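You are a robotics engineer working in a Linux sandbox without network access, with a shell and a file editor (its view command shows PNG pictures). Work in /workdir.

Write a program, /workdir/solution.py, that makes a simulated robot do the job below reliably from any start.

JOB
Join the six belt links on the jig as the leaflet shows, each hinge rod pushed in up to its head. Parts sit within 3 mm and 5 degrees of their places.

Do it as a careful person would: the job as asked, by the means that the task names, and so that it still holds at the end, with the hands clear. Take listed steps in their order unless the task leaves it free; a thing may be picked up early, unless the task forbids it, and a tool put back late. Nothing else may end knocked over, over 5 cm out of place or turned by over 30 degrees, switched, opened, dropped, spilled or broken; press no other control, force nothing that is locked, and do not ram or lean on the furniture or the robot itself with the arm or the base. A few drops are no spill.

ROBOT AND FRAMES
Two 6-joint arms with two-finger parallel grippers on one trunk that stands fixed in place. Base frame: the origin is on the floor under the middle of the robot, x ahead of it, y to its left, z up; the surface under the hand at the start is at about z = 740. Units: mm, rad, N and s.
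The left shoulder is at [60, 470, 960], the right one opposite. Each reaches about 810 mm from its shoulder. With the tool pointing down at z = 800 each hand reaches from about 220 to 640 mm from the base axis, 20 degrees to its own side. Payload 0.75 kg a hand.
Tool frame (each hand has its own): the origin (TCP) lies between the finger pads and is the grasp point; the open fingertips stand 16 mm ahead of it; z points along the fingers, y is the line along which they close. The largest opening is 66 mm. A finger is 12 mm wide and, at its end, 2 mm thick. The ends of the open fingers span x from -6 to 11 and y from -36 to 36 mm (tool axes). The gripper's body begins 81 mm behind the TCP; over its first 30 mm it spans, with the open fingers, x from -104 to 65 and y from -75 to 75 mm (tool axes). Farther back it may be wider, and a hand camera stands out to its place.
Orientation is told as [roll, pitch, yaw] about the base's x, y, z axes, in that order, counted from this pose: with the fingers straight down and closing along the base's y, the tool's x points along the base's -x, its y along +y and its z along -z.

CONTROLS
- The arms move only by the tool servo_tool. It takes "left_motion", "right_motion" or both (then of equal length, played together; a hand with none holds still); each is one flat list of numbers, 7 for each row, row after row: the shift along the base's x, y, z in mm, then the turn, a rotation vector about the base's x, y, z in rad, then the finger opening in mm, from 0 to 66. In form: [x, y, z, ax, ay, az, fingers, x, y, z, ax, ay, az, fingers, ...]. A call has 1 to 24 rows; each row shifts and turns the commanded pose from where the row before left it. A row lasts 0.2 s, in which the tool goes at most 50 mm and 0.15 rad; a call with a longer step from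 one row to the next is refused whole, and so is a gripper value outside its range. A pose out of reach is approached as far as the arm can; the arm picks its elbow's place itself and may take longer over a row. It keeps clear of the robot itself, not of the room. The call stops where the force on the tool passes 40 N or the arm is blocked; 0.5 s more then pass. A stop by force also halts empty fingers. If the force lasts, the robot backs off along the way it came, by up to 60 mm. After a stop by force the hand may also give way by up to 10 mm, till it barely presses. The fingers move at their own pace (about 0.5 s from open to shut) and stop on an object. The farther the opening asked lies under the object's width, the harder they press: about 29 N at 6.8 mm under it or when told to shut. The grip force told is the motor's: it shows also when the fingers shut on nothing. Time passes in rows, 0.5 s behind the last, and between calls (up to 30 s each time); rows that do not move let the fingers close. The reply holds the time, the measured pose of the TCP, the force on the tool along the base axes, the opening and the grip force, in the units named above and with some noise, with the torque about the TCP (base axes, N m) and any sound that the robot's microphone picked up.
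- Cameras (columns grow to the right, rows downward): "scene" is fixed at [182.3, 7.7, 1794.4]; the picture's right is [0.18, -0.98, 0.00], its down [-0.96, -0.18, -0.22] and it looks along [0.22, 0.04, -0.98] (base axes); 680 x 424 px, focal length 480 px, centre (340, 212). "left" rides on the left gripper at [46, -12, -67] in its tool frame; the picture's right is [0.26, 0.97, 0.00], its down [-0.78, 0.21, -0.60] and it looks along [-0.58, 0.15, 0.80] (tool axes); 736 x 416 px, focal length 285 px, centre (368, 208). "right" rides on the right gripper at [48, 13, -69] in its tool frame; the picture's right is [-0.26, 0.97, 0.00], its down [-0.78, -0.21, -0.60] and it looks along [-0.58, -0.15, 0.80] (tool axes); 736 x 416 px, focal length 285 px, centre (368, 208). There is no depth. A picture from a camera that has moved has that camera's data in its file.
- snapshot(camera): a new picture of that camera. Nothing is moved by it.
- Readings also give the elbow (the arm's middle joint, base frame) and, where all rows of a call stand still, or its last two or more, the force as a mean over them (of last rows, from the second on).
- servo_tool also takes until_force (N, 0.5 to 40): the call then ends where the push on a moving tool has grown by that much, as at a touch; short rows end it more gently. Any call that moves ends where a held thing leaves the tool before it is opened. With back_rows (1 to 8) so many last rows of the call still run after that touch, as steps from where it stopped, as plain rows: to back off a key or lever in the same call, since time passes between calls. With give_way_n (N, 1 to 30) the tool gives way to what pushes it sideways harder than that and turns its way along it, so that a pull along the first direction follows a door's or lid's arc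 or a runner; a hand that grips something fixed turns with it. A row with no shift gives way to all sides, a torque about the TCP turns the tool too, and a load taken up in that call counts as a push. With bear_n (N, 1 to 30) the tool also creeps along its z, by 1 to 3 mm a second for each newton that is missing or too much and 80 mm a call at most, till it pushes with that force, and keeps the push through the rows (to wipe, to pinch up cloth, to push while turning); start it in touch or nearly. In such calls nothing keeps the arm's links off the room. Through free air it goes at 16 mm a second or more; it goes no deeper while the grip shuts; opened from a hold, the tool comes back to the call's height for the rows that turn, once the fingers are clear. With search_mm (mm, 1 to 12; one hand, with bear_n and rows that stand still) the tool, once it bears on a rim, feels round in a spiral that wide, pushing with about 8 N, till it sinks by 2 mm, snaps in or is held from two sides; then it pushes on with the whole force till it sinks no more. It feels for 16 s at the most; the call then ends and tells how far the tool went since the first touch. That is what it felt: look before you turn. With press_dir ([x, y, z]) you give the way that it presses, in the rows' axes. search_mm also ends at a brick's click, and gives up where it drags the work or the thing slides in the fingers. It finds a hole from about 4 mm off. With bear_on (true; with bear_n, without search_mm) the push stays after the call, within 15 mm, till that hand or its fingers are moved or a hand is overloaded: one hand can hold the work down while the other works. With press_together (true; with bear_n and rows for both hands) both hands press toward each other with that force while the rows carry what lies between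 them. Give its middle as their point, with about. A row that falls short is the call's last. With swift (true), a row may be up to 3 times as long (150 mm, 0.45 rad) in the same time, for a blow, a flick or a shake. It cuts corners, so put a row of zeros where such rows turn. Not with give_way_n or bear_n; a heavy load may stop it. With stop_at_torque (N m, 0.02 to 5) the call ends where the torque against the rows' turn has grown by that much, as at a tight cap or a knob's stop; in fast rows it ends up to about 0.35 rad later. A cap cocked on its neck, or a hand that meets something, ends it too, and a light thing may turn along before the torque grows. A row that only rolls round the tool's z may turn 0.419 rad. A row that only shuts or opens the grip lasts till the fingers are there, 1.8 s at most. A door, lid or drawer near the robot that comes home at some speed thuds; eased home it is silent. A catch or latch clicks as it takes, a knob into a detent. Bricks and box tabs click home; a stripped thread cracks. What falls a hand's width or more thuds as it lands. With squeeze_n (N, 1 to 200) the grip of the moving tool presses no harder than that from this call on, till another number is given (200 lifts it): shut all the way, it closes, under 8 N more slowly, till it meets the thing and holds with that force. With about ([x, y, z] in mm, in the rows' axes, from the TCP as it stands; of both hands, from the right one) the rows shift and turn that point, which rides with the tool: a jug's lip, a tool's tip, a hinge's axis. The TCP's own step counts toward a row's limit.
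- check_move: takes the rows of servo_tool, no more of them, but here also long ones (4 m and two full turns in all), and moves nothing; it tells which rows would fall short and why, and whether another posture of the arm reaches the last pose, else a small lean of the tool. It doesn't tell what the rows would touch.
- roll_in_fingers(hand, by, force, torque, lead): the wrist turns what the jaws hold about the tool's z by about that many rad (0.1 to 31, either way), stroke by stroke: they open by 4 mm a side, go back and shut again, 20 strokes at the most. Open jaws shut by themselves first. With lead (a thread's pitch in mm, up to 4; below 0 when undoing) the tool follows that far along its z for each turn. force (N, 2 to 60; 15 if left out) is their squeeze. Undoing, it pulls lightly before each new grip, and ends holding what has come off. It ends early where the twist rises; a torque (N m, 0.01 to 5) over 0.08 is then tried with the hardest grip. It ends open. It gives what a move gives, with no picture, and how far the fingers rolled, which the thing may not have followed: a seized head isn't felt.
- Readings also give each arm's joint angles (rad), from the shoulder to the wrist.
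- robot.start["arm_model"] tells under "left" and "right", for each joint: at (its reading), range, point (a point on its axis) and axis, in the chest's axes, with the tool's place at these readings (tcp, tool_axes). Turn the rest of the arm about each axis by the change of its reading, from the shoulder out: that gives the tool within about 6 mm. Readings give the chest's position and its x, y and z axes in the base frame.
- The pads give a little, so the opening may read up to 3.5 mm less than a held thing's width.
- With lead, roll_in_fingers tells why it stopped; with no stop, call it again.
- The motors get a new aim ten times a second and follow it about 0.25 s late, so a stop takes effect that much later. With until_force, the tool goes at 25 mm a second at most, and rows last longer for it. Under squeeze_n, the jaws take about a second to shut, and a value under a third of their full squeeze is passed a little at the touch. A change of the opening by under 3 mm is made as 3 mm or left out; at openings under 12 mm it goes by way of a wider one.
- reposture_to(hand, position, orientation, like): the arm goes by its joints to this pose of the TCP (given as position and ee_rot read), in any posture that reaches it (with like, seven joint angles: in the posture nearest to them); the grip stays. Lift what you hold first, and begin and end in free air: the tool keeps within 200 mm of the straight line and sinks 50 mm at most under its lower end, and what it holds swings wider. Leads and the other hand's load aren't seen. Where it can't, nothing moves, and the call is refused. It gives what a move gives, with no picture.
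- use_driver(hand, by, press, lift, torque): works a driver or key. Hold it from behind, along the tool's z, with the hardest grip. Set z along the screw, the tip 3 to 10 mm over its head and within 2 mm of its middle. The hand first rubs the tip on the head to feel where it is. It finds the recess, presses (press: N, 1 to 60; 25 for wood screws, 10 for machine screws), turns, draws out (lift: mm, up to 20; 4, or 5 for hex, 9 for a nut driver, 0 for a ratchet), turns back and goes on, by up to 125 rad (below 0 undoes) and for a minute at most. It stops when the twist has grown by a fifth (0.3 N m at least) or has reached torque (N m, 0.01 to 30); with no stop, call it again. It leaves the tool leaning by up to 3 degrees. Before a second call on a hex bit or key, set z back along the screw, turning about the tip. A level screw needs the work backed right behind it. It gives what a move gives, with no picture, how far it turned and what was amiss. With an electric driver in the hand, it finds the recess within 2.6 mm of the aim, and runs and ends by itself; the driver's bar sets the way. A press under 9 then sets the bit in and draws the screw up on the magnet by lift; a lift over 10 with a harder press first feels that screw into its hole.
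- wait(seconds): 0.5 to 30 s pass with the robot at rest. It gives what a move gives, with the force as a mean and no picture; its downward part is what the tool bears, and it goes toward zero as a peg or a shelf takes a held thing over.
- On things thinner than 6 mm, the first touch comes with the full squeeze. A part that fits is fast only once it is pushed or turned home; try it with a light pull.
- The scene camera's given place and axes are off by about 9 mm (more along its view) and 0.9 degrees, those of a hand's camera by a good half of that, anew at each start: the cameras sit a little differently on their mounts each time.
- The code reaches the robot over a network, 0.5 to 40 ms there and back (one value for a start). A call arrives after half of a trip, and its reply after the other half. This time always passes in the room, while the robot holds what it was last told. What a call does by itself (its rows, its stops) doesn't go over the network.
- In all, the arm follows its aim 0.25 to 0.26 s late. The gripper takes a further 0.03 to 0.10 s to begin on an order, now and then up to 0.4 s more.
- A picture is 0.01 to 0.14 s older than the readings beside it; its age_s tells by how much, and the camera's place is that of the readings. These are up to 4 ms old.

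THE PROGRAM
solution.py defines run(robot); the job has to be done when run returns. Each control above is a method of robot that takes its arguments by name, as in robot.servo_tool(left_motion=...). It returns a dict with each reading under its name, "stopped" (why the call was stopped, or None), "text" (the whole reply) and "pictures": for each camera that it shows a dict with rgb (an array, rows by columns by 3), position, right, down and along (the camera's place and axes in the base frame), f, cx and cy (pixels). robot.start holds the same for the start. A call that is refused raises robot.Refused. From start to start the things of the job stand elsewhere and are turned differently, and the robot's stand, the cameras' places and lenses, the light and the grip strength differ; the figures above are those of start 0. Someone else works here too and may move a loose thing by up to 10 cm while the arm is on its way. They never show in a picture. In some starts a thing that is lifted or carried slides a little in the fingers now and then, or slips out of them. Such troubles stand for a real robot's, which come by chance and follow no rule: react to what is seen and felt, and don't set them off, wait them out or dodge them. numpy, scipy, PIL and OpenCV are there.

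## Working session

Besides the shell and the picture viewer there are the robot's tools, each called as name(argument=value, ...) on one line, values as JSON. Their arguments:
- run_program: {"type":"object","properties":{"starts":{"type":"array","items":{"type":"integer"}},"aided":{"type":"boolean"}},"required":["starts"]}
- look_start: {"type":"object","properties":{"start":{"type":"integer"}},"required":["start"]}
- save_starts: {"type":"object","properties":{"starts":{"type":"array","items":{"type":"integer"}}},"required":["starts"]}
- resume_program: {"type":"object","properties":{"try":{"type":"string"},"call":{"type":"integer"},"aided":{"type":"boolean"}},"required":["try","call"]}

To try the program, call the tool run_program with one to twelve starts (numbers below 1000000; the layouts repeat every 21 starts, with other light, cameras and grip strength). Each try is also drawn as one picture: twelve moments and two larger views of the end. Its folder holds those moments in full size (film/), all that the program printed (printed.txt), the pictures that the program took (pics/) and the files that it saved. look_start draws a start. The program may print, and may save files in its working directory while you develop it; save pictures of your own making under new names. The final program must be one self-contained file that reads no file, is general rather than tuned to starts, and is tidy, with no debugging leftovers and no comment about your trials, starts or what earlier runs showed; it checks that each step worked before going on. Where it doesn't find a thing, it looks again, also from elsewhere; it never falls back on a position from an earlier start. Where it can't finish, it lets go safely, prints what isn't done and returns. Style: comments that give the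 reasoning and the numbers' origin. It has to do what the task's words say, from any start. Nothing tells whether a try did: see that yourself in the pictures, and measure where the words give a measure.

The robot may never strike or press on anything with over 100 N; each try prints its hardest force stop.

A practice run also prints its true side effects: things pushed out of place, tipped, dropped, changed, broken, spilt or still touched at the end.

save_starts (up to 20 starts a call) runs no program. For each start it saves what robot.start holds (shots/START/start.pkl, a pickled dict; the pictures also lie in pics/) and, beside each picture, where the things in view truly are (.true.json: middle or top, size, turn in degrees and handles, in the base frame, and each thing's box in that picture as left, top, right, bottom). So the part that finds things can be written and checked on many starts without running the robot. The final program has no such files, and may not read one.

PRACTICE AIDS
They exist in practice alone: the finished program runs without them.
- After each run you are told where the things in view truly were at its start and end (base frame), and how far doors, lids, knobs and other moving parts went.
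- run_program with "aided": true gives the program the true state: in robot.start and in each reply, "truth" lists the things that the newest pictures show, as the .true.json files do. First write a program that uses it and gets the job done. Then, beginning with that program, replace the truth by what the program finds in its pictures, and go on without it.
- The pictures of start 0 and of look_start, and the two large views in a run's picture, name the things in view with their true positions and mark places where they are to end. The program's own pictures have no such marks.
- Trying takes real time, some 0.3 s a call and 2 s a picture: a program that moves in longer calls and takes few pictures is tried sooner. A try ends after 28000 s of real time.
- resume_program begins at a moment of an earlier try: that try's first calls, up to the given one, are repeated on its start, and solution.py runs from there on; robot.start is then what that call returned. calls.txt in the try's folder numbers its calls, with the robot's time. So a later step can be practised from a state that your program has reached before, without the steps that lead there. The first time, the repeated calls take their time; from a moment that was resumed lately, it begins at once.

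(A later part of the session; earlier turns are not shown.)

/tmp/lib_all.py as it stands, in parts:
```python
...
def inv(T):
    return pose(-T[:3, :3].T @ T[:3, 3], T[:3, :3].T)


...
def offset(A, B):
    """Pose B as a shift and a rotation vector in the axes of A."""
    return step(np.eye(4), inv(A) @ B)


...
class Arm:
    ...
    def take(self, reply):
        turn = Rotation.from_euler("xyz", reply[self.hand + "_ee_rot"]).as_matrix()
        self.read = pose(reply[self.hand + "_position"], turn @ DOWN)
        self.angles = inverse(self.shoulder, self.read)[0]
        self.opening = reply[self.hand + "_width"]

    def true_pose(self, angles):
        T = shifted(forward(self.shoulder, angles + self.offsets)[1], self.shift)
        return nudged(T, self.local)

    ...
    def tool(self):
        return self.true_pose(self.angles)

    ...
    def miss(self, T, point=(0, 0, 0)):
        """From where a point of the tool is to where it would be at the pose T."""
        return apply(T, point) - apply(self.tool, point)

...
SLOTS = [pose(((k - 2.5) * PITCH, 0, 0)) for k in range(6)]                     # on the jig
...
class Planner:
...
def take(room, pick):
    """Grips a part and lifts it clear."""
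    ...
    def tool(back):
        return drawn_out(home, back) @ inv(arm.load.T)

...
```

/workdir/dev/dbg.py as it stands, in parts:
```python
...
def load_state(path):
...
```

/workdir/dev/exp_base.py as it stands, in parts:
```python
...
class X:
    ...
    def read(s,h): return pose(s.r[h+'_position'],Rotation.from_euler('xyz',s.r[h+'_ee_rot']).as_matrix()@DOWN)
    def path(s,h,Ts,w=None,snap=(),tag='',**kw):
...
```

```bash
cd /workdir; sed -n 1,120p runs/031_start224/log.txt | cut -c1-200; cat runs/032_start224/log.txt | cut -c1-200 | head -60
```

```text
[0|0] DROP PLAN {('link', 2): (None, 3), ('rod', 1): (None, 11)}
[3|5]     fit1 calibrate sc 0.86 n 237 mv [-2.5  2.1 -0.9][-0.2 -0.1  0.3]
[7|13]     fit2 calibrate sc 0.88 n 239 mv [ 4.9 -2.6  4.6][ 0.3  0.4 -0. ]
[12|30] SURVEY belt 0 hinged [] links [('b', 413, 497), ('b', 669, 527), ('b', 296, 574), ('y', 521, 295), ('w', 305, 361), ('w', 363, 127)] rods 5 spotted 0
[17|51]     fit3 fitted sc 0.86 n 484 mv [-5.4  7.5  2.3][-0.9 -0.3 -3. ]
[17|51]       learn left n=1 off [ -8.   -0.1   0.3 -14.7   0.1  52. ] shift [-4.8  0.7  0.9] local [-0.  0.  0.][-0.1  0.1 -0.1]
[20|54]     fit4 fitted sc 0.86 n 587 mv [0.8 0.  2. ][-0.3  0.4  0. ]
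[20|54]       learn left n=2 off [-12.6  -3.3   1.9 -10.6   0.1  47. ] shift [-3.6  1.4  0.8] local [-0.1  0.1  0.8][-0.1 -0.1 -0.2]
[23|60]     fit5 fitted sc 0.88 n 659 mv [-1.4  3.  -3.3][-0.1 -0.2  0. ]
[23|60]       learn left n=3 off [-13.9  -7.8   4.3  -7.8   4.4  45.3] shift [-3.5  0.2 -1.2] local [-1.2 -0.4 -1.5][-0.1 -0.  -0. ]
[23|60]     fit6 <genexpr> sc 0.86 n 484 mv [-0.  0.  0.][-0.  0.  0.]
[23|60]     fit7 <genexpr> sc 0.86 n 587 mv [0. 0. 0.][-0.  0.  0.]
[23|60]     fit8 <genexpr> sc 0.88 n 659 mv [-0. -0.  0.][-0.  0. -0.]
[23|60]     fit9 <genexpr> sc 0.71 n 591 mv [ 0.  0. -0.][-0. -0. -0.]
[23|60]     fit10 <genexpr> sc 0.72 n 629 mv [-0.  0. -0.][ 0.  -0.1 -0.1]
[23|60]     fit11 <genexpr> sc 0.74 n 647 mv [ 0.1  0.  -0. ][-0. -0. -0.]
[23|60]     fit12 <genexpr> sc 0.77 n 407 mv [-0.1 -0.1  0.1][-0.  0.  0.]
[23|60]     fit13 <genexpr> sc 0.81 n 490 mv [-0.  -0.1  0.1][0. 0. 0.]
[23|60]     fit14 <genexpr> sc 0.78 n 609 mv [-0.2 -0.   0.1][ 0. -0.  0.]
[27|73] SURVEY belt 0 hinged [] links [('b', 413, 497), ('b', 669, 527), ('b', 296, 574), ('y', 521, 295), ('w', 305, 361), ('w', 363, 127)] rods 5 spotted 0
[32|94]     fit15 fitted sc 0.89 n 430 mv [-12.6  -0.9   2.6][-0.2 -0.3 -0.6]
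[32|94]       learn right n=1 off [-0.6  0.4  0.8 -0.6  4.6 10.1] shift [-11.5  -3.9  -0.4] local [-0. -0. -0.][-0. -0. -0.]
[35|99]     fit16 fitted sc 0.88 n 492 mv [1.  0.3 1.3][-0.3 -0.2 -0.1]
[35|99]       learn right n=2 off [-2.3 -2.4  0.3  0.7 10.5  8. ] shift [-11.6  -2.8  -1. ] local [-0.  -0.2  0.6][-0.1  0.1 -0.1]
[38|104]     fit17 fitted sc 0.88 n 679 mv [-0.8 -2.4 -1.2][-0.5  0.4  0.2]
[38|104]       learn right n=3 off [-7.3 -6.4  2.  -0.5 10.6  3.3] shift [-14.3  -0.5  -2.8] local [-1.1  0.7 -0.4][ 0.  -0.3 -0.1]
[38|104]     fit18 <genexpr> sc 0.89 n 430 mv [-0.  0. -0.][-0.  0.  0.]
[38|104]     fit19 <genexpr> sc 0.88 n 492 mv [ 0.  0. -0.][0. 0. 0.]
[38|104]     fit20 <genexpr> sc 0.88 n 679 mv [ 0. -0.  0.][-0. -0.  0.]
[38|104]     fit21 <genexpr> sc 0.80 n 351 mv [ 0. -0.  0.][0. 0. 0.]
[38|104]     fit22 <genexpr> sc 0.84 n 392 mv [ 0.  -0.1  0.1][-0. -0. -0.]
[38|104]     fit23 <genexpr> sc 0.75 n 631 mv [ 0.1 -0.   0. ][ 0. -0. -0.]
[38|104]     fit24 <genexpr> sc 0.75 n 536 mv [-0.1  0.2 -0.3][0.  0.1 0. ]
[38|104]     fit25 <genexpr> sc 0.75 n 573 mv [ 0. -0.  0.][-0. -0.  0.]
[38|104]     fit26 <genexpr> sc 0.77 n 662 mv [-0.1  0.  -0. ][-0.1  0.   0. ]
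[42|118] SURVEY belt 0 hinged [] links [('b', 413, 497), ('b', 669, 527), ('b', 296, 574), ('y', 521, 295), ('w', 305, 361), ('w', 363, 127)] rods 5 spotted 0
[42|118] TAKE blue left cost 0.1 at [412.8 497.1 740. ] lean 28 tip [ 0.   8.  20.3] w 22.0 slide [0. 0. 0.] way [-0. -0. -1.]
[47|138]     fit27 look_closely sc 0.71 n 253 mv [ 2.3 -0.  -2.3][ 0.1  0.1 -0.8]
[47|138]     fit28 <genexpr> sc 0.67 n 113 mv [-0.1  0.5 -0.7][-0.2  0.3  0.2]
[47|138]     fit29 <genexpr> sc 0.46 n 396 mv [-0.1  0.  -0. ][ 0.3 -0.   0. ]
[48|140]     approach left ok=True n=1 miss [-1.2 -1.3 -1.4] turn [-0.1  0.2 -0. ] lag [ 12.6  -6.4  -3.9  -7.8 -19.5   5. ] F [ 0.6 -0.4  2.5]
[50|141]     fit30 look_closely sc 0.69 n 359 mv [ 0.5 -0.1  0.5][-0.4 -0.   0.2]
[50|141]     fit31 look_closely sc 0.67 n 613 mv [-0.1  0.2 -0.3][-0.1  0.1  0.1]
[52|147]     approach left ok=True n=2 miss [-0.5 -1.9 -0.2] turn [-0.   0.1 -0.3] lag [  9.3  -6.6   0.8  -6.8 -24.8   6.5] F [ 0.9 -0.7  1.8]
[56|151]     grip left 0 -> 3.9 miss before [-0.2 -1.9  0.1] F [0.1 0.6 5.5]
[59|154]     fit32 check_link_in_hand sc 0.69 n 301 mv [ 0.6 -0.  -1.3][-1.1  0.2 -0.2]
[64|163]     fit33 check_link_in_hand sc 0.71 n 299 mv [1.  0.  2.1][-0.1 -1.9 -0.3]
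[64|163]     fit34 fitted sc 0.90 n 303 mv [-0.1 -2.6 -0.6][-0.4  0.4  0.1]
[64|163]       learn left n=4 off [-14.6  -7.5   5.4  -6.6   1.8  43.9] shift [-3.8  0.3 -0.9] local [-1.1 -0.2 -0.2][-0.1 -0.2 -0. ]
[66|167]     approach left ok=True n=1 miss [-1.1 -0.5 -0.7] turn [-0.   0.1 -0. ] lag [ -1.8   1.3 -21.1  -0.8  13.    1.6] F [-0.1 -1.   2.3]
[68|168]     fit35 check_link_in_hand sc 0.69 n 300 mv [ 0.  -0.  -0.1][0. 0. 0.]
[68|168]     fit36 fitted sc 0.96 n 101 mv [ 0.3 -0.2 -0.1][-0.   0.1 -0. ]
[69|171]     approach left ok=True n=1 miss [-1.7 -0.5 -1.2] turn [-0.3  0.2 -0. ] lag [ -1.8   1.3 -21.1  -0.8  13.    1.6] F [ 0.1 -0.6  3. ]
[71|172]     fit37 check_link_in_hand sc 0.70 n 299 mv [0. 0. 0.][-0.  -0.1 -0. ]
[71|172]     fit38 fitted sc 0.96 n 99 mv [-0.  -0.3  0. ][ 0.   0.1 -0. ]
[73|177]     approach left ok=True n=2 miss [ 0.1  0.3 -0.9] turn [-0.  -0.1 -0.1] lag [ -1.6   0.7 -18.8  -5.9  12.1   5. ] F [-0.3 -0.7  3.2]
[76|183]     approach left ok=True n=1 miss [-1.   0.7 -1.7] turn [-0.2 -0.   0.1] lag [ -1.6   0.7 -18.8  -5.9  12.1   5. ] F [0.  0.  1.9]
[78|184]     fit39 check_link_in_hand sc 0.69 n 301 mv [-0.1 -0.   0.1][0.  0.1 0. ]
[78|184]     fit40 fitted sc 0.91 n 102 mv [-0.2 -0.1 -0.2][-0.   0.1  0. ]
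[79|187]     approach left ok=True n=1 miss [-1.1 -0.6 -0.6] turn [-0.1  0.  -0.3] lag [ -1.6   0.7 -18.8  -5.9  12.1   5. ] F [-0.2 -0.3  3.4]
[81|188]     fit41 check_link_in_hand sc 0.70 n 301 mv [ 0. -0.  0.][-0.  0.  0.]
[81|188]     fit42 fitted sc 0.94 n 99 mv [-0.2  0.1  0.1][-0.  0. -0.]
[82|190]     approach left ok=True n=1 miss [-0.4  0.6 -0.9] turn [ 0.  -0.1  0.1] lag [ -1.6   0.7 -18.8  -5.9  12.1   5. ] F [ 0.1 -0.5  2.6]
[85|196]     approach left ok=True n=1 miss [-1.5 -0.2 -1.6] turn [-0.1 -0.  -0.3] lag [ -1.6   0.7 -18.8  -5.9  12.1   5. ] F [ 0.4 -0.1  2.5]
[87|197]     fit43 check_link_in_hand sc 0.71 n 300 mv [ 0.   0.  -0.1][-0.2  0.2 -0. ]
[87|197]     fit44 fitted sc 0.95 n 104 mv [ 0.  -0.1  0.1][-0.1  0.   0. ]
[88|200]     approach left ok=True n=1 miss [-1.7 -0.4 -1.5] turn [-0.1 -0.  -0.1] lag [ -1.6   0.7 -18.8  -5.9  12.1   5. ] F [ 1.  -0.1  2.1]
[90|201]     fit45 check_link_in_hand sc 0.71 n 301 mv [-0.  -0.   0.1][ 0.1 -0.   0.1]
[90|201]     fit46 fitted sc 0.96 n 99 mv [0.  0.  0.1][0.1 0.  0. ]
[94|211]     approach left ok=True n=4 miss [-0.2  0.6 -0.4] turn [0.1 0.  0.2] lag [ -4.    1.1 -11.   -2.9   1.3   1.6] F [-0.2  0.1  1.7]
[97|217]     approach left ok=True n=1 miss [-1.7  0.2 -0.3] turn [-0.1  0.2 -0.2] lag [ -4.    1.1 -11.   -2.9   1.3   1.6] F [ 0.  -0.3  2. ]
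[99|218]     fit47 check_link_in_hand sc 0.72 n 302 mv [ 0.   0.  -0.1][-0.2  0.3 -0. ]
[99|218]     fit48 fitted sc 0.96 n 100 mv [-0.2  0.1 -0.2][-0.1  0.   0. ]
[100|221]     approach left ok=True n=1 miss [-1.1  1.2 -1.5] turn [ 0.2  0.1 -0.1] lag [ -4.    1.1 -11.   -2.9   1.3   1.6] F [ 0.6 -0.3  1.7]
[102|222]     fit49 check_link_in_hand sc 0.70 n 302 mv [ 0. -0.  0.][ 0.2 -0.1 -0. ]
[102|222]     fit50 fitted sc 0.94 n 104 mv [-0.   0.   0.1][ 0.1  0.  -0.1]
[104|227]     approach left ok=True n=2 miss [-0.5  0.4 -0.9] turn [ 0.3  0.2 -0.1] lag [-4.3 -0.4 -6.8 -5.7 -0.1  2.6] F [ 0.6 -1.1  1.6]
[106|230] MISHAP the link doesn't go down onto its teeth ['run', 'run', 'work', 'move_a_link', 'seat_link']
[112|238]     fit51 check_link_in_hand sc 0.69 n 295 mv [ 1.4 -0.2  2.8][ 0.7 -4.   0.5]
[112|238]     fit52 fitted sc 0.93 n 174 mv [-1.2  0.1  1. ][-0.1 -0.1  0. ]
[113|241]     approach left ok=True n=1 miss [-0.2 -2.1 -1.7] turn [-0.2  0.2 -0.5] lag [ 0.9  3.5 -1.5 -0.6 -7.1 -4.5] F [ 0.4 -0.8  2.1]
[115|244]     grip left 22.0 -> 21.8 miss before [ 0.5 -0.9 -2. ] F [-0.5  0.   2.8]
[120|259] SURVEY belt 0 hinged [] links [('b', 669, 527), ('b', 365, 230), ('b', 296, 574), ('y', 521, 295), ('w', 305, 361), ('w', 363, 127)] rods 5 spotted 0
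[120|259] TAKE blue left cost 0.1 at [364.6 230.4 740. ] lean 28 tip [ 0.   8.  20.3] w 22.0 slide [0. 0. 0.] way [-0. -0. -1.]
[126|283]     fit53 look_closely sc 0.72 n 273 mv [-0.9  0.1 -0.4][ 0.   0.1 -0.5]
[126|283]     fit54 <genexpr> sc 0.46 n 420 mv [0.  0.1 0. ][-0.  0.  0.]
[126|283]     fit55 <genexpr> sc 0.68 n 133 mv [-0.2  0.3  0.5][ 0.1  0.2 -0. ]
[127|285]     approach left ok=True n=1 miss [ 0.4 -0.  -1.8] turn [ 0.  -0.1  0.3] lag [  2.8 -19.4  29.8  -3.2 -47.1   9.9] F [2.  0.  2.7]
[129|286]     fit56 look_closely sc 0.70 n 352 mv [-0.1  0.6  0.4][ 0.  -0.1  0. ]
[129|286]     fit57 look_closely sc 0.71 n 624 mv [ 0.  -0.2 -0.1][-0.  0.  0.]
[130|289]     approach left ok=True n=1 miss [-0.5 -0.5 -1.2] turn [0.1 0.2 0. ] lag [  2.8 -19.4  29.8  -3.2 -47.1   9.9] F [ 1.  -1.3  2.1]
[133|293]     grip left 0 -> 3.9 miss before [ 0.1 -1.  -0.6] F [-0.1 -0.8  3.1]
[136|296]     fit58 check_link_in_hand sc 0.64 n 302 mv [ 0.3 -0.1  0.5][-0.9  0.2 -0.1]
[139|300] DROPPED blue [361.1 232.7 843.2] from goal [-107.4   53.4   58.2] opening 0.0
[139|300] MISHAP the left arm stopped: the held thing left the tool ['move_a_link', 'seat_link', 'travel', 'try_to_travel', 'go']
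[146|316] SURVEY belt 0 hinged [] links [('b', 669, 527), ('b', 362, 234), ('b', 296, 574), ('y', 521, 295), ('w', 305, 361), ('w', 363, 127)] rods 5 spotted 0
[151|334]     fit59 fitted sc 0.88 n 442 mv [ 0.6 -0.1 -1.1][-0.2 -0.1 -0.1]
[151|334]       learn left n=5 off [-15.   -8.1   5.5  -7.4   2.4  44.3] shift [-3.4  0.3 -1.3] local [ 0.4 -0.2 -0.9][-0.1  0.2 -0.1]
[151|334]     fit60 strays blue views 1 starts 1 cpu 0 [363.1 235.  737.3] tilt 1 hd 1
[154|348] TAKE blue left cost 0.1 at [362.4 235.7 740. ] lean 28 tip [ 0.   8.  20.3] w 22.0 slide [0. 0. 0.] way [-0. -0. -1.]
[160|367]     fit61 look_closely sc 0.72 n 254 mv [ 1.2  2.7 -1.8][-0.2 -0.  -0.2]
[160|367]     fit62 <genexpr> sc 0.46 n 395 mv [ 0. -0. -0.][-0.1  0.1  0.1]
[160|367]     fit63 <genexpr> sc 0.67 n 114 mv [-0.3  0.3  0.6][-0.1  0.2  0.1]
[161|369]     approach left ok=True n=1 miss [ 0.1 -0.2 -0.3] turn [0.1 0.  0.1] lag [  1.4 -16.7  27.9  -4.4 -50.7  10. ] F [1.  0.6 2.4]
[163|370]     fit64 look_closely sc 0.68 n 355 mv [0.  0.1 0.4][0.2 0.  0. ]
[163|370]     fit65 look_closely sc 0.70 n 611 mv [-0.   0.1  0. ][ 0.1 -0.  -0. ]
[164|373]     approach left ok=True n=1 miss [-0.5 -0.7 -0.7] turn [0.1 0.2 0. ] lag [  1.4 -16.7  27.9  -4.4 -50.7  10. ] F [1.3 0.3 2.1]
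[167|377]     grip left 0 -> 3.9 miss before [-0.5 -1.  -0.5] F [0.1 0.9 4.7]
[170|379]     fit66 check_link_in_hand sc 0.63 n 302 mv [-0.2 -0.1  0.5][-0.9  0.  -0. ]
[176|394]     fit67 check_link_in_hand sc 0.70 n 302 mv [ 0.5  0.2 -0.4][-0.3 -0.  -0.5]
[176|394]     fit68 fitted sc 0.89 n 303 mv [ 1.2  1.  -0.7][-0.   0.5  0. ]
[176|394]       learn left n=5 off [-15.   -8.1   5.5  -7.4   2.4  44.3] shift [-3.4  0.3 -1.3] local [-1.2 -0.2  0.6][-0.1 -0.2 -0. ]
[179|401]     approach left ok=True n=2 miss [ 0.5 -0.3  0.4] turn [-0.1  0.2  0.4] lag [-5.7  2.3 -4.8 -1.4 -5.4  4.3] F [-0.1 -1.   2.1]
[181|402]     fit69 check_link_in_hand sc 0.72 n 303 mv [-0.2 -0.   0.2][0.  0.3 0.1]
[181|402]     fit70 fitted sc 0.96 n 104 mv [-0.2 -0.6 -0.6][ 0.   0.1 -0. ]
[184|410]     approach left ok=True n=3 miss [ 0.6  0.2 -0.5] turn [ 0.  -0.   0.2] lag [ 0.7  3.8 -9.3 -5.  -1.4  4.9] F [ 0.8 -1.   2.9]
[186|411]     fit71 check_link_in_hand sc 0.71 n 302 mv [-0.1 -0.1  0.1][-0.1 -0.1  0.2]
[186|411]     fit72 fitted sc 0.94 n 100 mv [-0.1  0.   0.3][-0.   0.1 -0.1]
[187|413]     approach left ok=True n=1 miss [-0.2 -0.7 -0.3] turn [ 0.  -0.  -0.2] lag [ 0.7  3.8 -9.3 -5.  -1.4  4.9] F [ 0.5 -1.6  1.4]
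[189|417]     grip left 22.0 -> 21.8 miss before [-0.7 -0.3 -1.2] F [-1.4  0.5  2.9]
[0|0] TAKE blue left cost 0.1 at [412.8 497.1 740. ] lean 28 tip [ 0.   8.  20.3] w 22.0 slide [0. 0. 0.] way [-0. -0. -1.]
[5|132]     fit1 look_closely sc 0.74 n 265 mv [ 2.4  0.  -2.3][-0.   0.  -0.7]
[5|132]     fit2 <genexpr> sc 0.72 n 123 mv [-0.   0.2 -0.2][-0.2  0.1  0.2]
[5|132]     fit3 <genexpr> sc 0.49 n 406 mv [-0.  -0.1  0. ][ 0. -0.  0.]
[6|135]     approach left ok=True n=1 miss [-0.7 -1.6 -1.1] turn [-0.3  0.1 -0.3] lag [ 12.4 -10.1   1.9  -9.3 -25.5   7.1] F [ 1.2 -0.1  2.2]
[8|136]     fit4 look_closely sc 0.70 n 358 mv [ 0.4 -0.2  0.6][-0.2  0.1  0.1]
[8|136]     fit5 look_closely sc 0.68 n 623 mv [-0.1  0.1 -0.2][-0.1  0.1  0.1]
[9|138]     approach left ok=True n=1 miss [-1.2 -1.  -1.7] turn [ 0.1  0.3 -0.5] lag [ 12.4 -10.1   1.9  -9.3 -25.5   7.1] F [ 0.5 -0.7  2. ]
[15|145]     grip left 0 -> 3.9 miss before [ 0.6 -1.   0.7] F [-4.1  0.   1.8]
[18|147]     fit6 check_link_in_hand sc 0.69 n 301 mv [ 0.6  0.  -1.6][-0.8  0.3 -0.3]
[23|156]     fit7 check_link_in_hand sc 0.73 n 298 mv [1.  0.  1.8][-0.3 -2.1 -0.2]
[23|156]     fit8 fitted sc 0.90 n 306 mv [-0.  -2.8 -0.5][-0.4  0.4  0.1]
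[23|156]       learn left n=4 off [-14.6  -7.4   5.8  -6.8   1.5  44. ] shift [-3.7  0.2 -0.7] local [-1.  -0.2 -0.1][-0.1 -0.1 -0.1]
[26|163]     approach left ok=True n=2 miss [-0.5  0.8 -0.8] turn [ 0.3 -0.2 -0.1] lag [ -0.8   1.5 -19.5 -11.6   7.8  10.1] F [ 0.8 -0.5  2.1]
[28|164]     fit9 check_link_in_hand sc 0.72 n 298 mv [ 0. -0.  0.][-0.  -0.1  0. ]
[28|164]     fit10 fitted sc 0.94 n 103 mv [ 0.  -0.6  0. ][-0.   0.1 -0.1]
[29|167]     approach left ok=True n=1 miss [-0.9  1.2 -0.4] turn [0.2 0.1 0. ] lag [ -0.8   1.5 -19.5 -11.6   7.8  10.1] F [-0.1 -0.7  2.2]
[31|168]     fit11 check_link_in_hand sc 0.72 n 296 mv [-0.  0.  0.][-0.   0.1 -0. ]
[31|168]     fit12 fitted sc 0.96 n 99 mv [0.  0.1 0.1][-0.   0.1 -0. ]
[35|178]     approach left ok=True n=4 miss [ 0.2 -0.2 -0.7] turn [-0.1  0.1  0.1] lag [ -1.8  -0.  -14.9  -5.    6.2   7.6] F [-0.7  0.8  1.1]
[36|180]    BOTTOM miss [-0.   0.2  0. ] F [ 0.4 -0.9  2.1] joint miss [-0.7  4.6 -3.   1.8  3.6 -7.1]
[38|181]     fit13 check_link_in_hand sc 0.72 n 295 mv [-0.1  0.   0.1][-0.1  0.   0. ]
[38|181]     fit14 fitted sc 0.91 n 121 mv [-0.   0.1 -0.3][ 0. -0.  0.]
[38|181] END real 99 cpu 8 pics 7
```

```bash
cd /workdir; sed -n 70,76p runs/031_start224/calls.txt | cut -c1-900; echo; sed -n 186,190p runs/031_start224/calls.txt | cut -c1-700; ls runs/031_start224 | head -30; cat /tmp/probe.py
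```

```text
70 171.7 s wait
71 171.7 s snapshot
72 174.5 s servo_tool
73 177.0 s servo_tool
74 179.0 s servo_tool
75 180.7 s servo_tool
76 183.0 s servo_tool

186 410.6 s snapshot
187 413.3 s servo_tool
188 415.2 s servo_tool
189 416.9 s servo_tool
190 418.6 s servo_tool
calls.txt
f001.pkl
f001a.jpg
f002.pkl
f002a.jpg
f003.pkl
f003a.jpg
f004.pkl
f004a.jpg
f005.pkl
f005a.jpg
f006.pkl
f006a.jpg
f007.pkl
f007a.jpg
f008.pkl
f008a.jpg
f009.pkl
f009a.jpg
f010.pkl
f010a.jpg
f011.pkl
f011a.jpg
f012.pkl
f012a.jpg
f013.pkl
f013a.jpg
f014.pkl
f014a.jpg
f015.pkl
_go0 = Arm.go
def _go(s, path, pace=30.0, width=None):
    _go0(s, path, pace, width)
    if _sys._getframe(1).f_code.co_name == 'lower_into_slot' and pace == 3:
        room = _D['room']; seat = room.jig.T @ SLOTS[len(room.belt)]
        _log('   BOTTOM miss', s.miss(seat @ inv(s.load.T), s.load.T[:3, 3]), 'F', s.force, 'joint miss', (s.goal - s.angles) * 1000)
        if PROBE:
            v = check_link_in_hand(room, s); room.sight_jig(s, v, doubt=(1, 0.005))
            _log('   BOTTOM seen', _f6(offset(seat, s.tool @ s.load.T)), [(t['name'], t['middle']) for t in _D.get('last_truth') or [] if 'blue' in t['name']])
Arm.go = _go
```

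```bash
cd /workdir; cat > solution.py <<'EOF'
def run(robot):
    s = robot.start
    print({k: s[k] for k in ('left_position', 'left_ee_rot', 'left_wrist_force', 'left_width')})
    r = robot.snapshot(camera='left')
    for t in r.get('truth') or []:
        print(t)
    r = robot.snapshot(camera='scene')
    for t in r.get('truth') or []:
        print(t['name'], t.get('middle'), t.get('turn'))
EOF
```

```text
(no output)
```

resume_program(try="031_start224", call=74, aided=true)

```text
start 224: the program ran to its end; ended at 179 s after 2 calls; force stops 0; side effects: bt link2 is still touched; picture: runs/033_start224/film.png
truly, at the start (base frame, mm): blue belt link middle [299.0, 583.0, 754.0], turned 125.0 degrees; white flight link middle [311.0, 368.0, 765.0], turned 93.0 degrees; blue belt link middle [419.0, 507.0, 754.0], turned 69.0 degrees; yellow marker link middle [531.0, 305.0, 754.0], turned 160.0 degrees; white flight link middle [373.0, 132.0, 765.0], turned 2.0 degrees; blue belt link middle [677.0, 542.0, 754.0], turned -142.0 degrees; hinge rod middle [492.0, -147.0, 769.0], turned -101.0 degrees; hinge rod middle [484.0, -187.0, 769.0], turned -101.0 degrees; hinge rod middle [476.0, -226.0, 769.0], turned -101.0 degrees; hinge rod middle [469.0, -265.0, 769.0], turned -101.0 degrees; hinge rod middle [461.0, -305.0, 769.0], turned -101.0 degrees; notched rod rest middle [486.0, -228.0, 755.0], turned -101.0 degrees; leaflet middle [740.0, 117.0, 873.0], turned -92.0 degrees
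truly, at the end (base frame, mm): white flight link middle [311.0, 368.0, 765.0], turned 93.0 degrees; blue belt link middle [480.0, 185.0, 800.0], turned -90.0 degrees; yellow marker link middle [531.0, 305.0, 754.0], turned 160.0 degrees; white flight link middle [373.0, 132.0, 765.0], turned 2.0 degrees; blue belt link middle [677.0, 542.0, 754.0], turned -142.0 degrees; hinge rod middle [492.0, -147.0, 769.0], turned -101.0 degrees; hinge rod middle [484.0, -187.0, 769.0], turned -101.0 degrees; hinge rod middle [476.0, -226.0, 769.0], turned -101.0 degrees; hinge rod middle [469.0, -265.0, 769.0], turned -101.0 degrees; hinge rod middle [461.0, -305.0, 769.0], turned -101.0 degrees; leaflet middle [740.0, 117.0, 873.0], turned -92.0 degrees; notched rod rest middle [486.0, -228.0, 755.0], turned -101.0 degrees
{'left_position': [485.7, 184.3, 823.1], 'left_ee_rot': [-0.03, -0.45, 0.033], 'left_wrist_force': [-2.5, 1.6, 6.9], 'left_width': 3.9}
{'name': 'blue belt link', 'centre': [299.0, 583.0, 754.0], 'size': [64.0, 84.0, 29.0], 'yaw': 125.0, 'tilt': 0, 'foot_top_z': [740.0, 769.0]}
{'name': 'white flight link', 'centre': [311.0, 368.0, 765.0], 'size': [64.0, 84.0, 50.0], 'yaw': 93.0, 'tilt': 0, 'foot_top_z': [740.0, 790.0]}
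{'name': 'blue belt link', 'centre': [480.0, 185.0, 800.0], 'size': [64.0, 84.0, 29.0], 'yaw': -90.0, 'tilt': 0, 'foot_top_z': [785.0, 814.0]}
{'name': 'yellow marker link', 'centre': [531.0, 305.0, 754.0], 'size': [64.0, 84.0, 29.0], 'yaw': 160.0, 'tilt': 0, 'foot_top_z': [740.0, 769.0]}
{'name': 'white flight link', 'centre': [373.0, 132.0, 765.0], 'size': [64.0, 84.0, 50.0], 'yaw': 2.0, 'tilt': 0, 'foot_top_z': [740.0, 790.0]}
{'name': 'blue belt link', 'centre': [677.0, 542.0, 754.0], 'size': [64.0, 84.0, 29.0], 'yaw': -142.0, 'tilt': 0, 'foot_top_z': [740.0, 769.0]}
{'name': 'hinge rod', 'centre': [492.0, -147.0, 769.0], 'size': [11.0, 11.0, 101.0], 'yaw': -101.0, 'tilt': 90, 'foot_top_z': [762.0, 775.0]}
{'name': 'hinge rod', 'centre': [484.0, -187.0, 769.0], 'size': [11.0, 11.0, 101.0], 'yaw': -101.0, 'tilt': 90, 'foot_top_z': [762.0, 775.0]}
{'name': 'hinge rod', 'centre': [476.0, -226.0, 769.0], 'size': [11.0, 11.0, 101.0], 'yaw': -101.0, 'tilt': 90, 'foot_top_z': [762.0, 775.0]}
{'name': 'hinge rod', 'centre': [469.0, -265.0, 769.0], 'size': [11.0, 11.0, 101.0], 'yaw': -101.0, 'tilt': 90, 'foot_top_z': [762.0, 775.0]}
{'name': 'hinge rod', 'centre': [461.0, -305.0, 769.0], 'size': [11.0, 11.0, 101.0], 'yaw': -101.0, 'tilt': 90, 'foot_top_z': [762.0, 775.0]}
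{'name': 'leaflet', 'centre': [740.0, 117.0, 873.0], 'size': [420.0, 193.0, 265.0], 'yaw': -92.0, 'tilt': 0, 'foot_top_z': [740.0, 1005.0]}
{'name': 'notched rod rest', 'centre': [486.0, -228.0, 755.0], 'size': [200.0, 80.0, 31.0], 'yaw': -101.0, 'tilt': 0, 'foot_top_z': [740.0, 771.0]}
white flight link None None
blue belt link None None
yellow marker link None None
white flight link None None
blue belt link None None
hinge rod None None
hinge rod None None
hinge rod None None
hinge rod None None
hinge rod None None
leaflet None None
notched rod rest None None
```

```bash
cd /workdir; dev/build.sh; cat > /tmp/c.py <<'EOF'
import sys; sys.path.insert(0,'dev')
from dbg import *
room=load_state('runs/031_start224/state_106.pkl'); arm=room.arms[0]
print(room.jig.T.round(3), arm.local, arm.shift, arm.load.T.round(3))
arm.take({'left_position': [485.7, 184.3, 823.1], 'left_ee_rot': [-0.03, -0.45, 0.033], 'left_width': 3.9})
seat=room.jig.T@SLOTS[0]
print(arm.miss(seat@inv(arm.load.T), arm.load.T[:3,3]), offset(seat, arm.tool@arm.load.T))
print((arm.tool@arm.load.T)[:3,3], seat[:3,3])
EOF
python /tmp/c.py; cat dev/dbg.py | head -60; sed -n 1,80p src/20_shapes.py
```

```text
built
[[ -0.01   1.    -0.   466.8 ]
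 [ -1.    -0.01   0.    54.27]
 [  0.     0.     1.   785.  ]
 [  0.     0.     0.     1.  ]] [-1.29  0.27 -0.3  -0.   -0.01 -0.  ] [-3.8   0.27 -0.88] [[-0.01 -0.89 -0.45 22.62]
 [-1.    0.02 -0.02  0.26]
 [ 0.02  0.45 -0.89 31.28]
 [ 0.    0.    0.    1.  ]]
[ 0.06  0.02 -0.65] [ 0.02 -0.06  0.65 -0.01  0.01  0.  ]
[468.46 179.23 785.65] [468.53 179.25 785.  ]
import sys,glob,pickle,time
import numpy as np
np.set_printoptions(precision=2,suppress=True,linewidth=220)
def lib():
    g={}
    src=''.join(open(f).read() for f in sorted(glob.glob('/workdir/src/*.py')))
    open('/tmp/lib_all.py','w').write(src)
    exec(compile(src,'/tmp/lib_all.py','exec'),g); return g
globals().update({k:v for k,v in lib().items() if not k.startswith('__')})
from PIL import Image,ImageDraw
def overlay(view,parts,s=2,pad=15,full=False,text='',flip=True):
    P,T=view.outline(parts); uv=view.project(P)[0]
    if len(P)==0: full=True
    a=np.zeros(2,int) if full else np.maximum(uv.min(0)-pad,0).astype(int); b=view.size if full else np.minimum(uv.max(0)+pad,view.size).astype(int)
    im=Image.fromarray(view.rgb[a[1]:b[1],a[0]:b[0]].astype('u1')); im=im.resize((int(im.width*s),int(im.height*s)),Image.BICUBIC); d=ImageDraw.Draw(im)
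    if len(P):
        gap,st=view.nearest_edges(uv,view.normals(P,T),2)
        for p,e,w in zip((uv-a+.5)*s,gap,st): d.rectangle([p[0]-(s>1.5),p[1]-(s>1.5),p[0],p[1]],fill='cyan' if w<view.faint else 'lime' if abs(e)<.8 else 'red')
    if flip: im=im.rotate(180)
    ImageDraw.Draw(im).text((2,2),text,fill='magenta'); return im
def sheet(ims,out='/workdir/my/a.png',maxw=1600):
    W=Image.new('RGB',(maxw,6000));x=y=hh=mx=0
    for im in ims:
        if x+im.width>maxw and x: x=0;y+=hh;hh=0
        W.paste(im,(x,y));x+=im.width;hh=max(hh,im.height);mx=max(mx,x)
    W.crop((0,0,mx,y+hh)).save(out)
R0=np.diag([-1.,1,-1])
def readpose(r,h): return pose(r[h+'_position'],Rotation.from_euler('xyz',r[h+'_ee_rot']).as_matrix()@R0)
def survey(i): return pickle.load(open(glob.glob(f'/workdir/runs/00[56]_start{i}/log.pkl')[0],'rb'))
_SH = dict(JIG=JIG, ROD=ROD, LEAFLET=LEAFLET, REST=REST, GRIPPER=GRIPPER, **LINKS, **{f'F{k}': v for k, v in FINGERS.items()}, **{f'S{k}': v for k, v in FINGER_SHADES.items()})
def load_state(path):
    memo = {}
    def u(o):
        if isinstance(o, tuple) and isinstance(o[0], str) and o[0] == 'T': return Thing(_SH[o[1]], o[2]) if len(o) == 3 else memo.setdefault(o[4], Thing(_SH[o[1]], o[2], o[3]))
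        if isinstance(o, tuple) and isinstance(o[0], str) and o[0] == 'A':
            a = Arm.__new__(Arm); vars(a).update({k: u(v) for k, v in o[1].items()}); a.robot = None; return a
        if isinstance(o, list): return [u(v) for v in o]
        if isinstance(o, dict): return {k: u(v) for k, v in o.items()}
        return o
    room = Room.__new__(Room); vars(room).update(u(pickle.load(open(path, 'rb')))); room.robot = None
    if 'links' in vars(room): room.loose = vars(room).pop('links') + vars(room).pop('rods'); room.spotted = []; room.ghosts = []; room.lost = []
    return room
def load_fit(path):
    d=pickle.load(open(path,'rb'))
    d['views']=[View(dict(rgb=r,f=f,cx=c[0]+.5,cy=c[1]+.5),cam,[(_SH[a],b) for a,b in sc if a]) for r,f,c,cam,sc in d['views']]
    d['parts']=[(_SH[a],b) for a,b in d['parts']]
    return d
import json
def pic(path):
    j=json.load(open(path[:-3]+'json')); j['rgb']=np.array(Image.open(path).convert('RGB')); return j
def scene_at(run,call):
    """the scene picture taken at (or last before) this call"""
    n=sum(1 for l in open(run+'/calls.txt') if int(l.split()[0])<=call and 'snapshot' in l)
    ps=sorted(glob.glob(run+'/pics/*.png')); last={}
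    return ps
# ---------------------------------------------------------------- shapes

def box(x, y, z):
    """The corners of a box with these ranges."""
    return np.array(list(itertools.product(x, y, z)), float)


def convex(corners):
    """A solid as its faces' planes, and the middle and radius of a ball around it."""
    corners = np.array(corners, float)
    planes = np.unique(ConvexHull(corners).equations.round(6), axis=0)
    middle = corners.mean(0)
    return planes, middle, np.linalg.norm(corners - middle, axis=1).max()


def wire(corners, gap):
    """Points along the twelve edges of a solid whose corners are listed like a box's."""
    pairs = [(corners[i], corners[i + bit]) for i in range(8) for bit in (1, 2, 4) if not i & bit]
    points = [np.linspace(a, b, int(norm(b - a) / gap) + 2) for a, b in pairs]
    return np.unique(np.concatenate(points).round(3), axis=0)


class Shape:
    """A part as the cameras see it: points on its edges, and solids that hide things."""

    def __init__(self, colour=None, middle=(0, 0, 0)):
        self.colour, self.middle = colour, middle
        self.edges = np.zeros((0, 4, 3))    # point, tangent, normals of the two faces
        self.rounds = []                    # cones along y, whose outline depends on the view
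        self.solids = []
        self.bulk = []                      # a few coarser solids, to keep clear of
        self.skin = np.zeros((0, 3))        # points on these, for when the part is carried

    def solid(self, corners):
        self.solids.append(convex(corners))

    def keep_off(self, x, y, z):
        self.bulk.append(convex(box(x, y, z)))
        self.skin = np.r_[self.skin, wire(box(x, y, z), 10)]

    def line(self, a, b, n1, n2, gap=2.5):
        a, b = np.array(a, float), np.array(b, float)
        count = max(1, round(norm(b - a) / gap))
        rows = [(a + (b - a) * (k + 0.5) / count, (b - a) / norm(b - a), n1, n2)
                for k in range(count)]
        self.edges = np.concatenate([self.edges, rows])

    def block(self, x, y, low, z0, z1, top=None, foot=True, gap=2.5):
        """An upright block of half sizes low, tapering to the half sizes top."""
        top = top or low
        signs = ((-1, -1), (1, -1), (1, 1), (-1, 1))
        lo = np.array([(x + a * low[0], y + b * low[1], z0) for a, b in signs], float)
        hi = np.array([(x + a * top[0], y + b * top[1], z1) for a, b in signs], float)
        sides = np.cross(np.roll(lo, -1, 0) - lo, hi - lo)
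        for i in range(4):
            self.line(hi[i - 1], hi[i], sides[i - 1], (0, 0, 1), gap)
            self.line(lo[i], hi[i], sides[i - 1], sides[i], gap)
            if foot:
                self.line(lo[i - 1], lo[i], sides[i - 1], (0, 0, -1), gap)
        self.solid(np.r_[lo, hi])

    def ring(self, x, y, z, radius, face, bore=False):
        """A circle round the y direction on an end face that looks along face * y."""
        rows = []
        for a in (np.arange(14) + 0.5) * 2 * np.pi / 14:
            out, end = np.array([np.cos(a), 0, np.sin(a)]), (0, face, 0)
            rows.append(((x, y, z) + radius * out, (-out[2], 0, out[0]), end, end if bore else out))
        self.edges = np.concatenate([self.edges, rows])

    def cone(self, x, z, y0, y1, r0, r1):
        self.rounds.append((x, z, y0, y1, r0, r1))
        self.solid([(x + r * np.cos(a), y, z + r * np.sin(a))
                    for y, r in ((y0, r0), (y1, r1)) for a in np.arange(10) * np.pi / 5])

    def outline(self, eye):
        """Points and tangents of the edges that face an eye (given in the part's frame)."""
        front = (np.einsum("nkj,nj->nk", self.edges[:, 2:], eye - self.edges[:, 0]) > 0).any(1)
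        points, tangents = [self.edges[front, 0]], [self.edges[front, 1]]
        for x, z, y0, y1, r0, r1 in self.rounds:
            slope = (r1 - r0) / (y1 - y0)
```

```bash
cd /workdir; cat >> /tmp/c.py <<'EOF'
room=load_state('runs/031_start224/state_106.pkl'); arm=room.arms[0]
print('read at 106', arm.read[:3,3], arm.aim[:3,3])
EOF
python /tmp/c.py | tail -1; sed -n 100,108p runs/031_start224/calls.txt
cat > solution.py <<'EOF'
def run(robot):
    s = robot.start
    print({k: s[k] for k in ('left_position', 'left_ee_rot', 'left_wrist_force', 'left_width')})
    r = robot.snapshot(camera='left')
    for t in r.get('truth') or []:
        if 'blue' in t['name']: print(t)
EOF
```

```text
read at 106 [485.  184.6 858.1] [487.67 180.49 871.7 ]
100 220.7 s servo_tool
101 221.7 s wait
102 221.7 s snapshot
103 224.3 s servo_tool
104 226.9 s servo_tool
105 228.8 s servo_tool
106 230.5 s servo_tool
107 231.5 s wait
108 233.2 s servo_tool
```

resume_program(try="031_start224", call=105, aided=true)

```text
start 224: the program ran to its end; ended at 229 s after 1 calls; force stops 0; side effects: bt link2 is still touched; picture: runs/034_start224/film.png
truly, at the start (base frame, mm): blue belt link middle [299.0, 583.0, 754.0], turned 125.0 degrees; white flight link middle [311.0, 368.0, 765.0], turned 93.0 degrees; blue belt link middle [419.0, 507.0, 754.0], turned 69.0 degrees; yellow marker link middle [531.0, 305.0, 754.0], turned 160.0 degrees; white flight link middle [373.0, 132.0, 765.0], turned 2.0 degrees; blue belt link middle [677.0, 542.0, 754.0], turned -142.0 degrees; hinge rod middle [492.0, -147.0, 769.0], turned -101.0 degrees; hinge rod middle [484.0, -187.0, 769.0], turned -101.0 degrees; hinge rod middle [476.0, -226.0, 769.0], turned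 -101.0 degrees; hinge rod middle [469.0, -265.0, 769.0], turned -101.0 degrees; hinge rod middle [461.0, -305.0, 769.0], turned -101.0 degrees; notched rod rest middle [486.0, -228.0, 755.0], turned -101.0 degrees; leaflet middle [740.0, 117.0, 873.0], turned -92.0 degrees
truly, at the end (base frame, mm): white flight link middle [311.0, 368.0, 765.0], turned 93.0 degrees; blue belt link middle [480.0, 185.0, 800.0], turned -90.0 degrees; yellow marker link middle [531.0, 305.0, 754.0], turned 160.0 degrees; white flight link middle [373.0, 132.0, 765.0], turned 2.0 degrees; blue belt link middle [677.0, 542.0, 754.0], turned -142.0 degrees; hinge rod middle [492.0, -147.0, 769.0], turned -101.0 degrees; hinge rod middle [484.0, -187.0, 769.0], turned -101.0 degrees; hinge rod middle [476.0, -226.0, 769.0], turned -101.0 degrees; hinge rod middle [469.0, -265.0, 769.0], turned -101.0 degrees; hinge rod middle [461.0, -305.0, 769.0], turned -101.0 degrees; leaflet middle [740.0, 117.0, 873.0], turned -92.0 degrees; notched rod rest middle [486.0, -228.0, 755.0], turned -101.0 degrees
{'left_position': [485.7, 184.4, 823.1], 'left_ee_rot': [-0.039, -0.461, 0.036], 'left_wrist_force': [-1.4, 1.3, 5.3], 'left_width': 3.9}
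{'name': 'blue belt link', 'centre': [299.0, 583.0, 754.0], 'size': [64.0, 84.0, 29.0], 'yaw': 125.0, 'tilt': 0, 'foot_top_z': [740.0, 769.0]}
{'name': 'blue belt link', 'centre': [480.0, 185.0, 800.0], 'size': [64.0, 84.0, 29.0], 'yaw': -90.0, 'tilt': 0, 'foot_top_z': [785.0, 815.0]}
{'name': 'blue belt link', 'centre': [677.0, 542.0, 754.0], 'size': [64.0, 84.0, 29.0], 'yaw': -142.0, 'tilt': 0, 'foot_top_z': [740.0, 769.0]}
```

resume_program(try="031_start224", call=106, aided=true)

```text
start 224: the program ran to its end; ended at 230 s after 1 calls; force stops 0; side effects: bt link2 is still touched; picture: runs/035_start224/film.png
truly, at the start (base frame, mm): blue belt link middle [299.0, 583.0, 754.0], turned 125.0 degrees; white flight link middle [311.0, 368.0, 765.0], turned 93.0 degrees; blue belt link middle [419.0, 507.0, 754.0], turned 69.0 degrees; yellow marker link middle [531.0, 305.0, 754.0], turned 160.0 degrees; white flight link middle [373.0, 132.0, 765.0], turned 2.0 degrees; blue belt link middle [677.0, 542.0, 754.0], turned -142.0 degrees; hinge rod middle [492.0, -147.0, 769.0], turned -101.0 degrees; hinge rod middle [484.0, -187.0, 769.0], turned -101.0 degrees; hinge rod middle [476.0, -226.0, 769.0], turned -101.0 degrees; hinge rod middle [469.0, -265.0, 769.0], turned -101.0 degrees; hinge rod middle [461.0, -305.0, 769.0], turned -101.0 degrees; notched rod rest middle [486.0, -228.0, 755.0], turned -101.0 degrees; leaflet middle [740.0, 117.0, 873.0], turned -92.0 degrees
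truly, at the end (base frame, mm): blue belt link middle [299.0, 583.0, 754.0], turned 125.0 degrees; white flight link middle [311.0, 368.0, 765.0], turned 93.0 degrees; blue belt link middle [479.0, 185.0, 835.0], turned -90.0 degrees; yellow marker link middle [531.0, 305.0, 754.0], turned 160.0 degrees; white flight link middle [373.0, 132.0, 765.0], turned 2.0 degrees; blue belt link middle [677.0, 542.0, 754.0], turned -142.0 degrees; hinge rod middle [492.0, -147.0, 769.0], turned -101.0 degrees; hinge rod middle [484.0, -187.0, 769.0], turned -101.0 degrees; hinge rod middle [476.0, -226.0, 769.0], turned -101.0 degrees; hinge rod middle [469.0, -265.0, 769.0], turned -101.0 degrees; hinge rod middle [461.0, -305.0, 769.0], turned -101.0 degrees; leaflet middle [740.0, 117.0, 873.0], turned -92.0 degrees; notched rod rest middle [486.0, -228.0, 755.0], turned -101.0 degrees
{'left_position': [484.3, 184.5, 858.0], 'left_ee_rot': [-0.03, -0.449, 0.029], 'left_wrist_force': [1.1, -0.1, -4.7], 'left_width': 3.9}
{'name': 'blue belt link', 'centre': [299.0, 583.0, 754.0], 'size': [64.0, 84.0, 29.0], 'yaw': 125.0, 'tilt': 0, 'foot_top_z': [740.0, 769.0]}
{'name': 'blue belt link', 'centre': [479.0, 185.0, 835.0], 'size': [64.0, 84.0, 29.0], 'yaw': -90.0, 'tilt': 1, 'foot_top_z': [819.0, 850.0]}
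{'name': 'blue belt link', 'centre': [677.0, 542.0, 754.0], 'size': [64.0, 84.0, 29.0], 'yaw': -142.0, 'tilt': 0, 'foot_top_z': [740.0, 769.0]}
```

```bash
cd /workdir; cat dev/drops.py; ls runs/031_start224 | grep -v "^f[0-9]"; head -c 1500 runs/031_start224/printed.txt
```

```text
# ================= development: open the fingers on the way, to practise picking parts up again
_DR = dict(plan=None, carries={'link': 0, 'rod': 0}, load=None, armed=None, rows=0)
_play0 = Arm.play
def _play(s, goals, **k):
    room = _D['room']
    if _DR['plan'] is None:
        rng = np.random.default_rng(int(abs(s.robot.start['left_position'][0]) * 10) + DROP_SEED)
        _DR['plan'] = {(kind, int(n)): (rng.uniform(10, 130) if rng.random() < 0.75 else None, int(rng.integers(3, 12)))
                       for kind, top, count in (('link', 9, N_LINK), ('rod', 7, N_ROD)) for n in rng.choice(np.arange(1, top), count, replace=False)}
        _log('DROP PLAN', _DR['plan'])
    if s.load and room and s.width == 0:
        kind = 'rod' if s.load.shape is ROD else 'link'
        if _DR['load'] is not s.load:
            _DR['load'] = s.load; _DR['carries'][kind] += 1; _DR['rows'] = 0
            _DR['armed'] = _DR['plan'].get((kind, _DR['carries'][kind]))
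        if _DR['armed']:
            near, rows = _DR['armed']
            hinge = min(set(range(5)) - room.closed)
            goal = apply(room.jig.T @ (HINGES[hinge] @ pose((0, -50, 0)) if kind == 'rod' else SLOTS[len(room.belt)]), (0, 0, 0))
            for n, q in enumerate(goals):
                _DR['rows'] += 1
                p = apply(s.true_pose(q) @ s.load.T, s.load.shape.middle)
                if (norm((p - goal)[:2]) < near + 30 * (kind == 'rod')) if near else _DR['rows'] > rows + 3:
                    _DR['armed'] = None
                    _play0(s, goals[:n + 1]); s.width = 24; _play0(s, [s.goal] * 4); s.width = 0; _play0(s, [s.goal] * 4)
                    _log('DROPPED', s.load.shape.colour, p, 'from goal', p - goal, 'opening', s.opening)
                    return 'the held thing left the tool'
    return _play0(s, goals, **k)
Arm.play = _play
calls.txt
film
film.png
log.txt
pics
printed.txt
solution.py
state_106.pkl
state_12.pkl
state_120.pkl
state_139.pkl
state_146.pkl
state_196.pkl
state_236.pkl
state_27.pkl
state_270.pkl
state_277.pkl
state_323.pkl
state_339.pkl
state_389.pkl
state_404.pkl
state_42.pkl
state_453.pkl
state_468.pkl
state_518.pkl
state_534.pkl
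state_581.pkl
state_588.pkl
state_596.pkl
state_605.pkl
state_612.pkl
state_655.pkl
state_662.pkl
Trying again: the link doesn't go down onto its teeth
Trying again: the left arm stopped: the held thing left the tool
Trying again: the left arm stopped: stopped in row 10 (left hand): the held thing left the tool; the commanded pose is now the measured one
Trying again: the left arm stopped: stopped in row 10 (left hand): the force on the tool passed its limit at 46 N (the readings are from after the stop); the commanded pose is now the measured one
Trying again: the left arm stopped: stopped in row 10 (left hand): the force on the tool passed its limit at 40 N (the readings are from after the stop); the commanded pose is now the measured one
Trying again: the left arm stopped: stopped in row 10 (left hand): the force on the tool passed its limit at 40 N (the readings are from after the stop); the commanded pose is now the measured one
Trying again: the left arm stopped: stopped in row 10 (left hand): the force on the tool passed its limit at 40 N (the readings are from after the stop); the commanded pose is now the measured one
Trying again: the left arm stopped: stopped in row 10 (left hand): the force on the tool passed its limit at 40 N (the readings are from after the stop); the commanded pose is now the measured one
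Trying again: the left arm stopped: stopped in row 8 (left hand): the held thing left the tool; the commanded pose is now the measured one
Trying again: the left arm stopped: out of reach
Trying again: the left arm stopped: stopped in row 4 (left hand): th
```

```bash
cd /workdir; cat src/*.py > /tmp/cur.py; diff /tmp/cur.py runs/031_start224/solution.py | head -20; cat >> /tmp/c.py <<'EOF'
for pos,r in (([485.7, 184.4, 823.1],[-0.039, -0.461, 0.036]),):
    arm.take({'left_position': pos, 'left_ee_rot': r, 'left_width': 3.9})
    print(arm.miss(seat@inv(arm.load.T), arm.load.T[:3,3]), offset(seat, arm.tool@arm.load.T))
room=load_state('runs/031_start224/state_106.pkl'); arm=room.arms[0]
print('goal', (arm.true_pose(arm.goal)@arm.load.T)[:3,3], 'is', (arm.tool@arm.load.T)[:3,3], arm.lag, arm.way)
EOF
python /tmp/c.py | tail -3; ls runs/031_start224/film runs/031_start224/pics | head -40
```

```text
2422a2423,2569
> 
> 
> # ================= development hooks
> import pickle as _pk, time as _time, sys as _sys, os as _os, traceback as _tb
> from PIL import Image as _Im, ImageDraw as _ID
> np.set_printoptions(precision=1, suppress=True, linewidth=200)
> _D = dict(n=0, calls=0, t=0.0, truth={}, room=None, fits=0, pic=0)
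> _LOG = open('log.txt', 'w')
> def _log(*a): print(f"[{_D['calls']}|{_D['t']:.0f}]", *a, flush=True, file=_LOG)
> def _f6(x): return f"{np.round(x[:3],1)}{np.round(np.degrees(x[3:]),1)}"
> class _Robot:
>     def __init__(s, r): s.r = r; s.start = r.start; s.Refused = r.Refused
>     def __getattr__(s, k):
>         def f(**kw):
>             rep = getattr(s.r, k)(**kw); _D['calls'] += 1; _D['t'] = rep.get('t', _D['t'])
>             if k == 'snapshot': _D['pic'] += 1
>             for x in rep.get('truth') or []: _D['truth'][x['name']] = x
>             _D['last_truth'] = rep.get('truth') or _D.get('last_truth')
>             if rep.get('stopped'): _log('STOPPED', rep['stopped'])
read at 106 [485.  184.6 858.1] [487.67 180.49 871.7 ]
[-0.38  0.19 -0.58] [ 0.18  0.39  0.58  0.   -0.   -0.  ]
goal [468.53 179.25 825.  ] is [467.74 179.74 820.51] [-0.   -0.   -0.01 -0.01 -0.    0.  ] [ 0.84 -1.   -1.   -1.    1.    1.  ]
runs/031_start224/film:
00_0s.png
01_59s.png
02_140s.png
03_224s.png
04_333s.png
05_605s.png
06_762s.png
07_987s.png
08_1157s.png
09_1402s.png
10_1771s.png
11_1881s.png

runs/031_start224/pics:
000_left.json
000_left.png
000_right.json
000_right.png
000_scene.json
000_scene.png
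003_left.json
003_left.png
008_right.json
008_right.png
015_scene.json
015_scene.png
022_left.json
022_left.png
026_left.json
026_left.png
030_left.json
030_left.png
036_scene.json
036_scene.png
044_right.json
044_right.png
047_right.json
047_right.png
051_right.json
```

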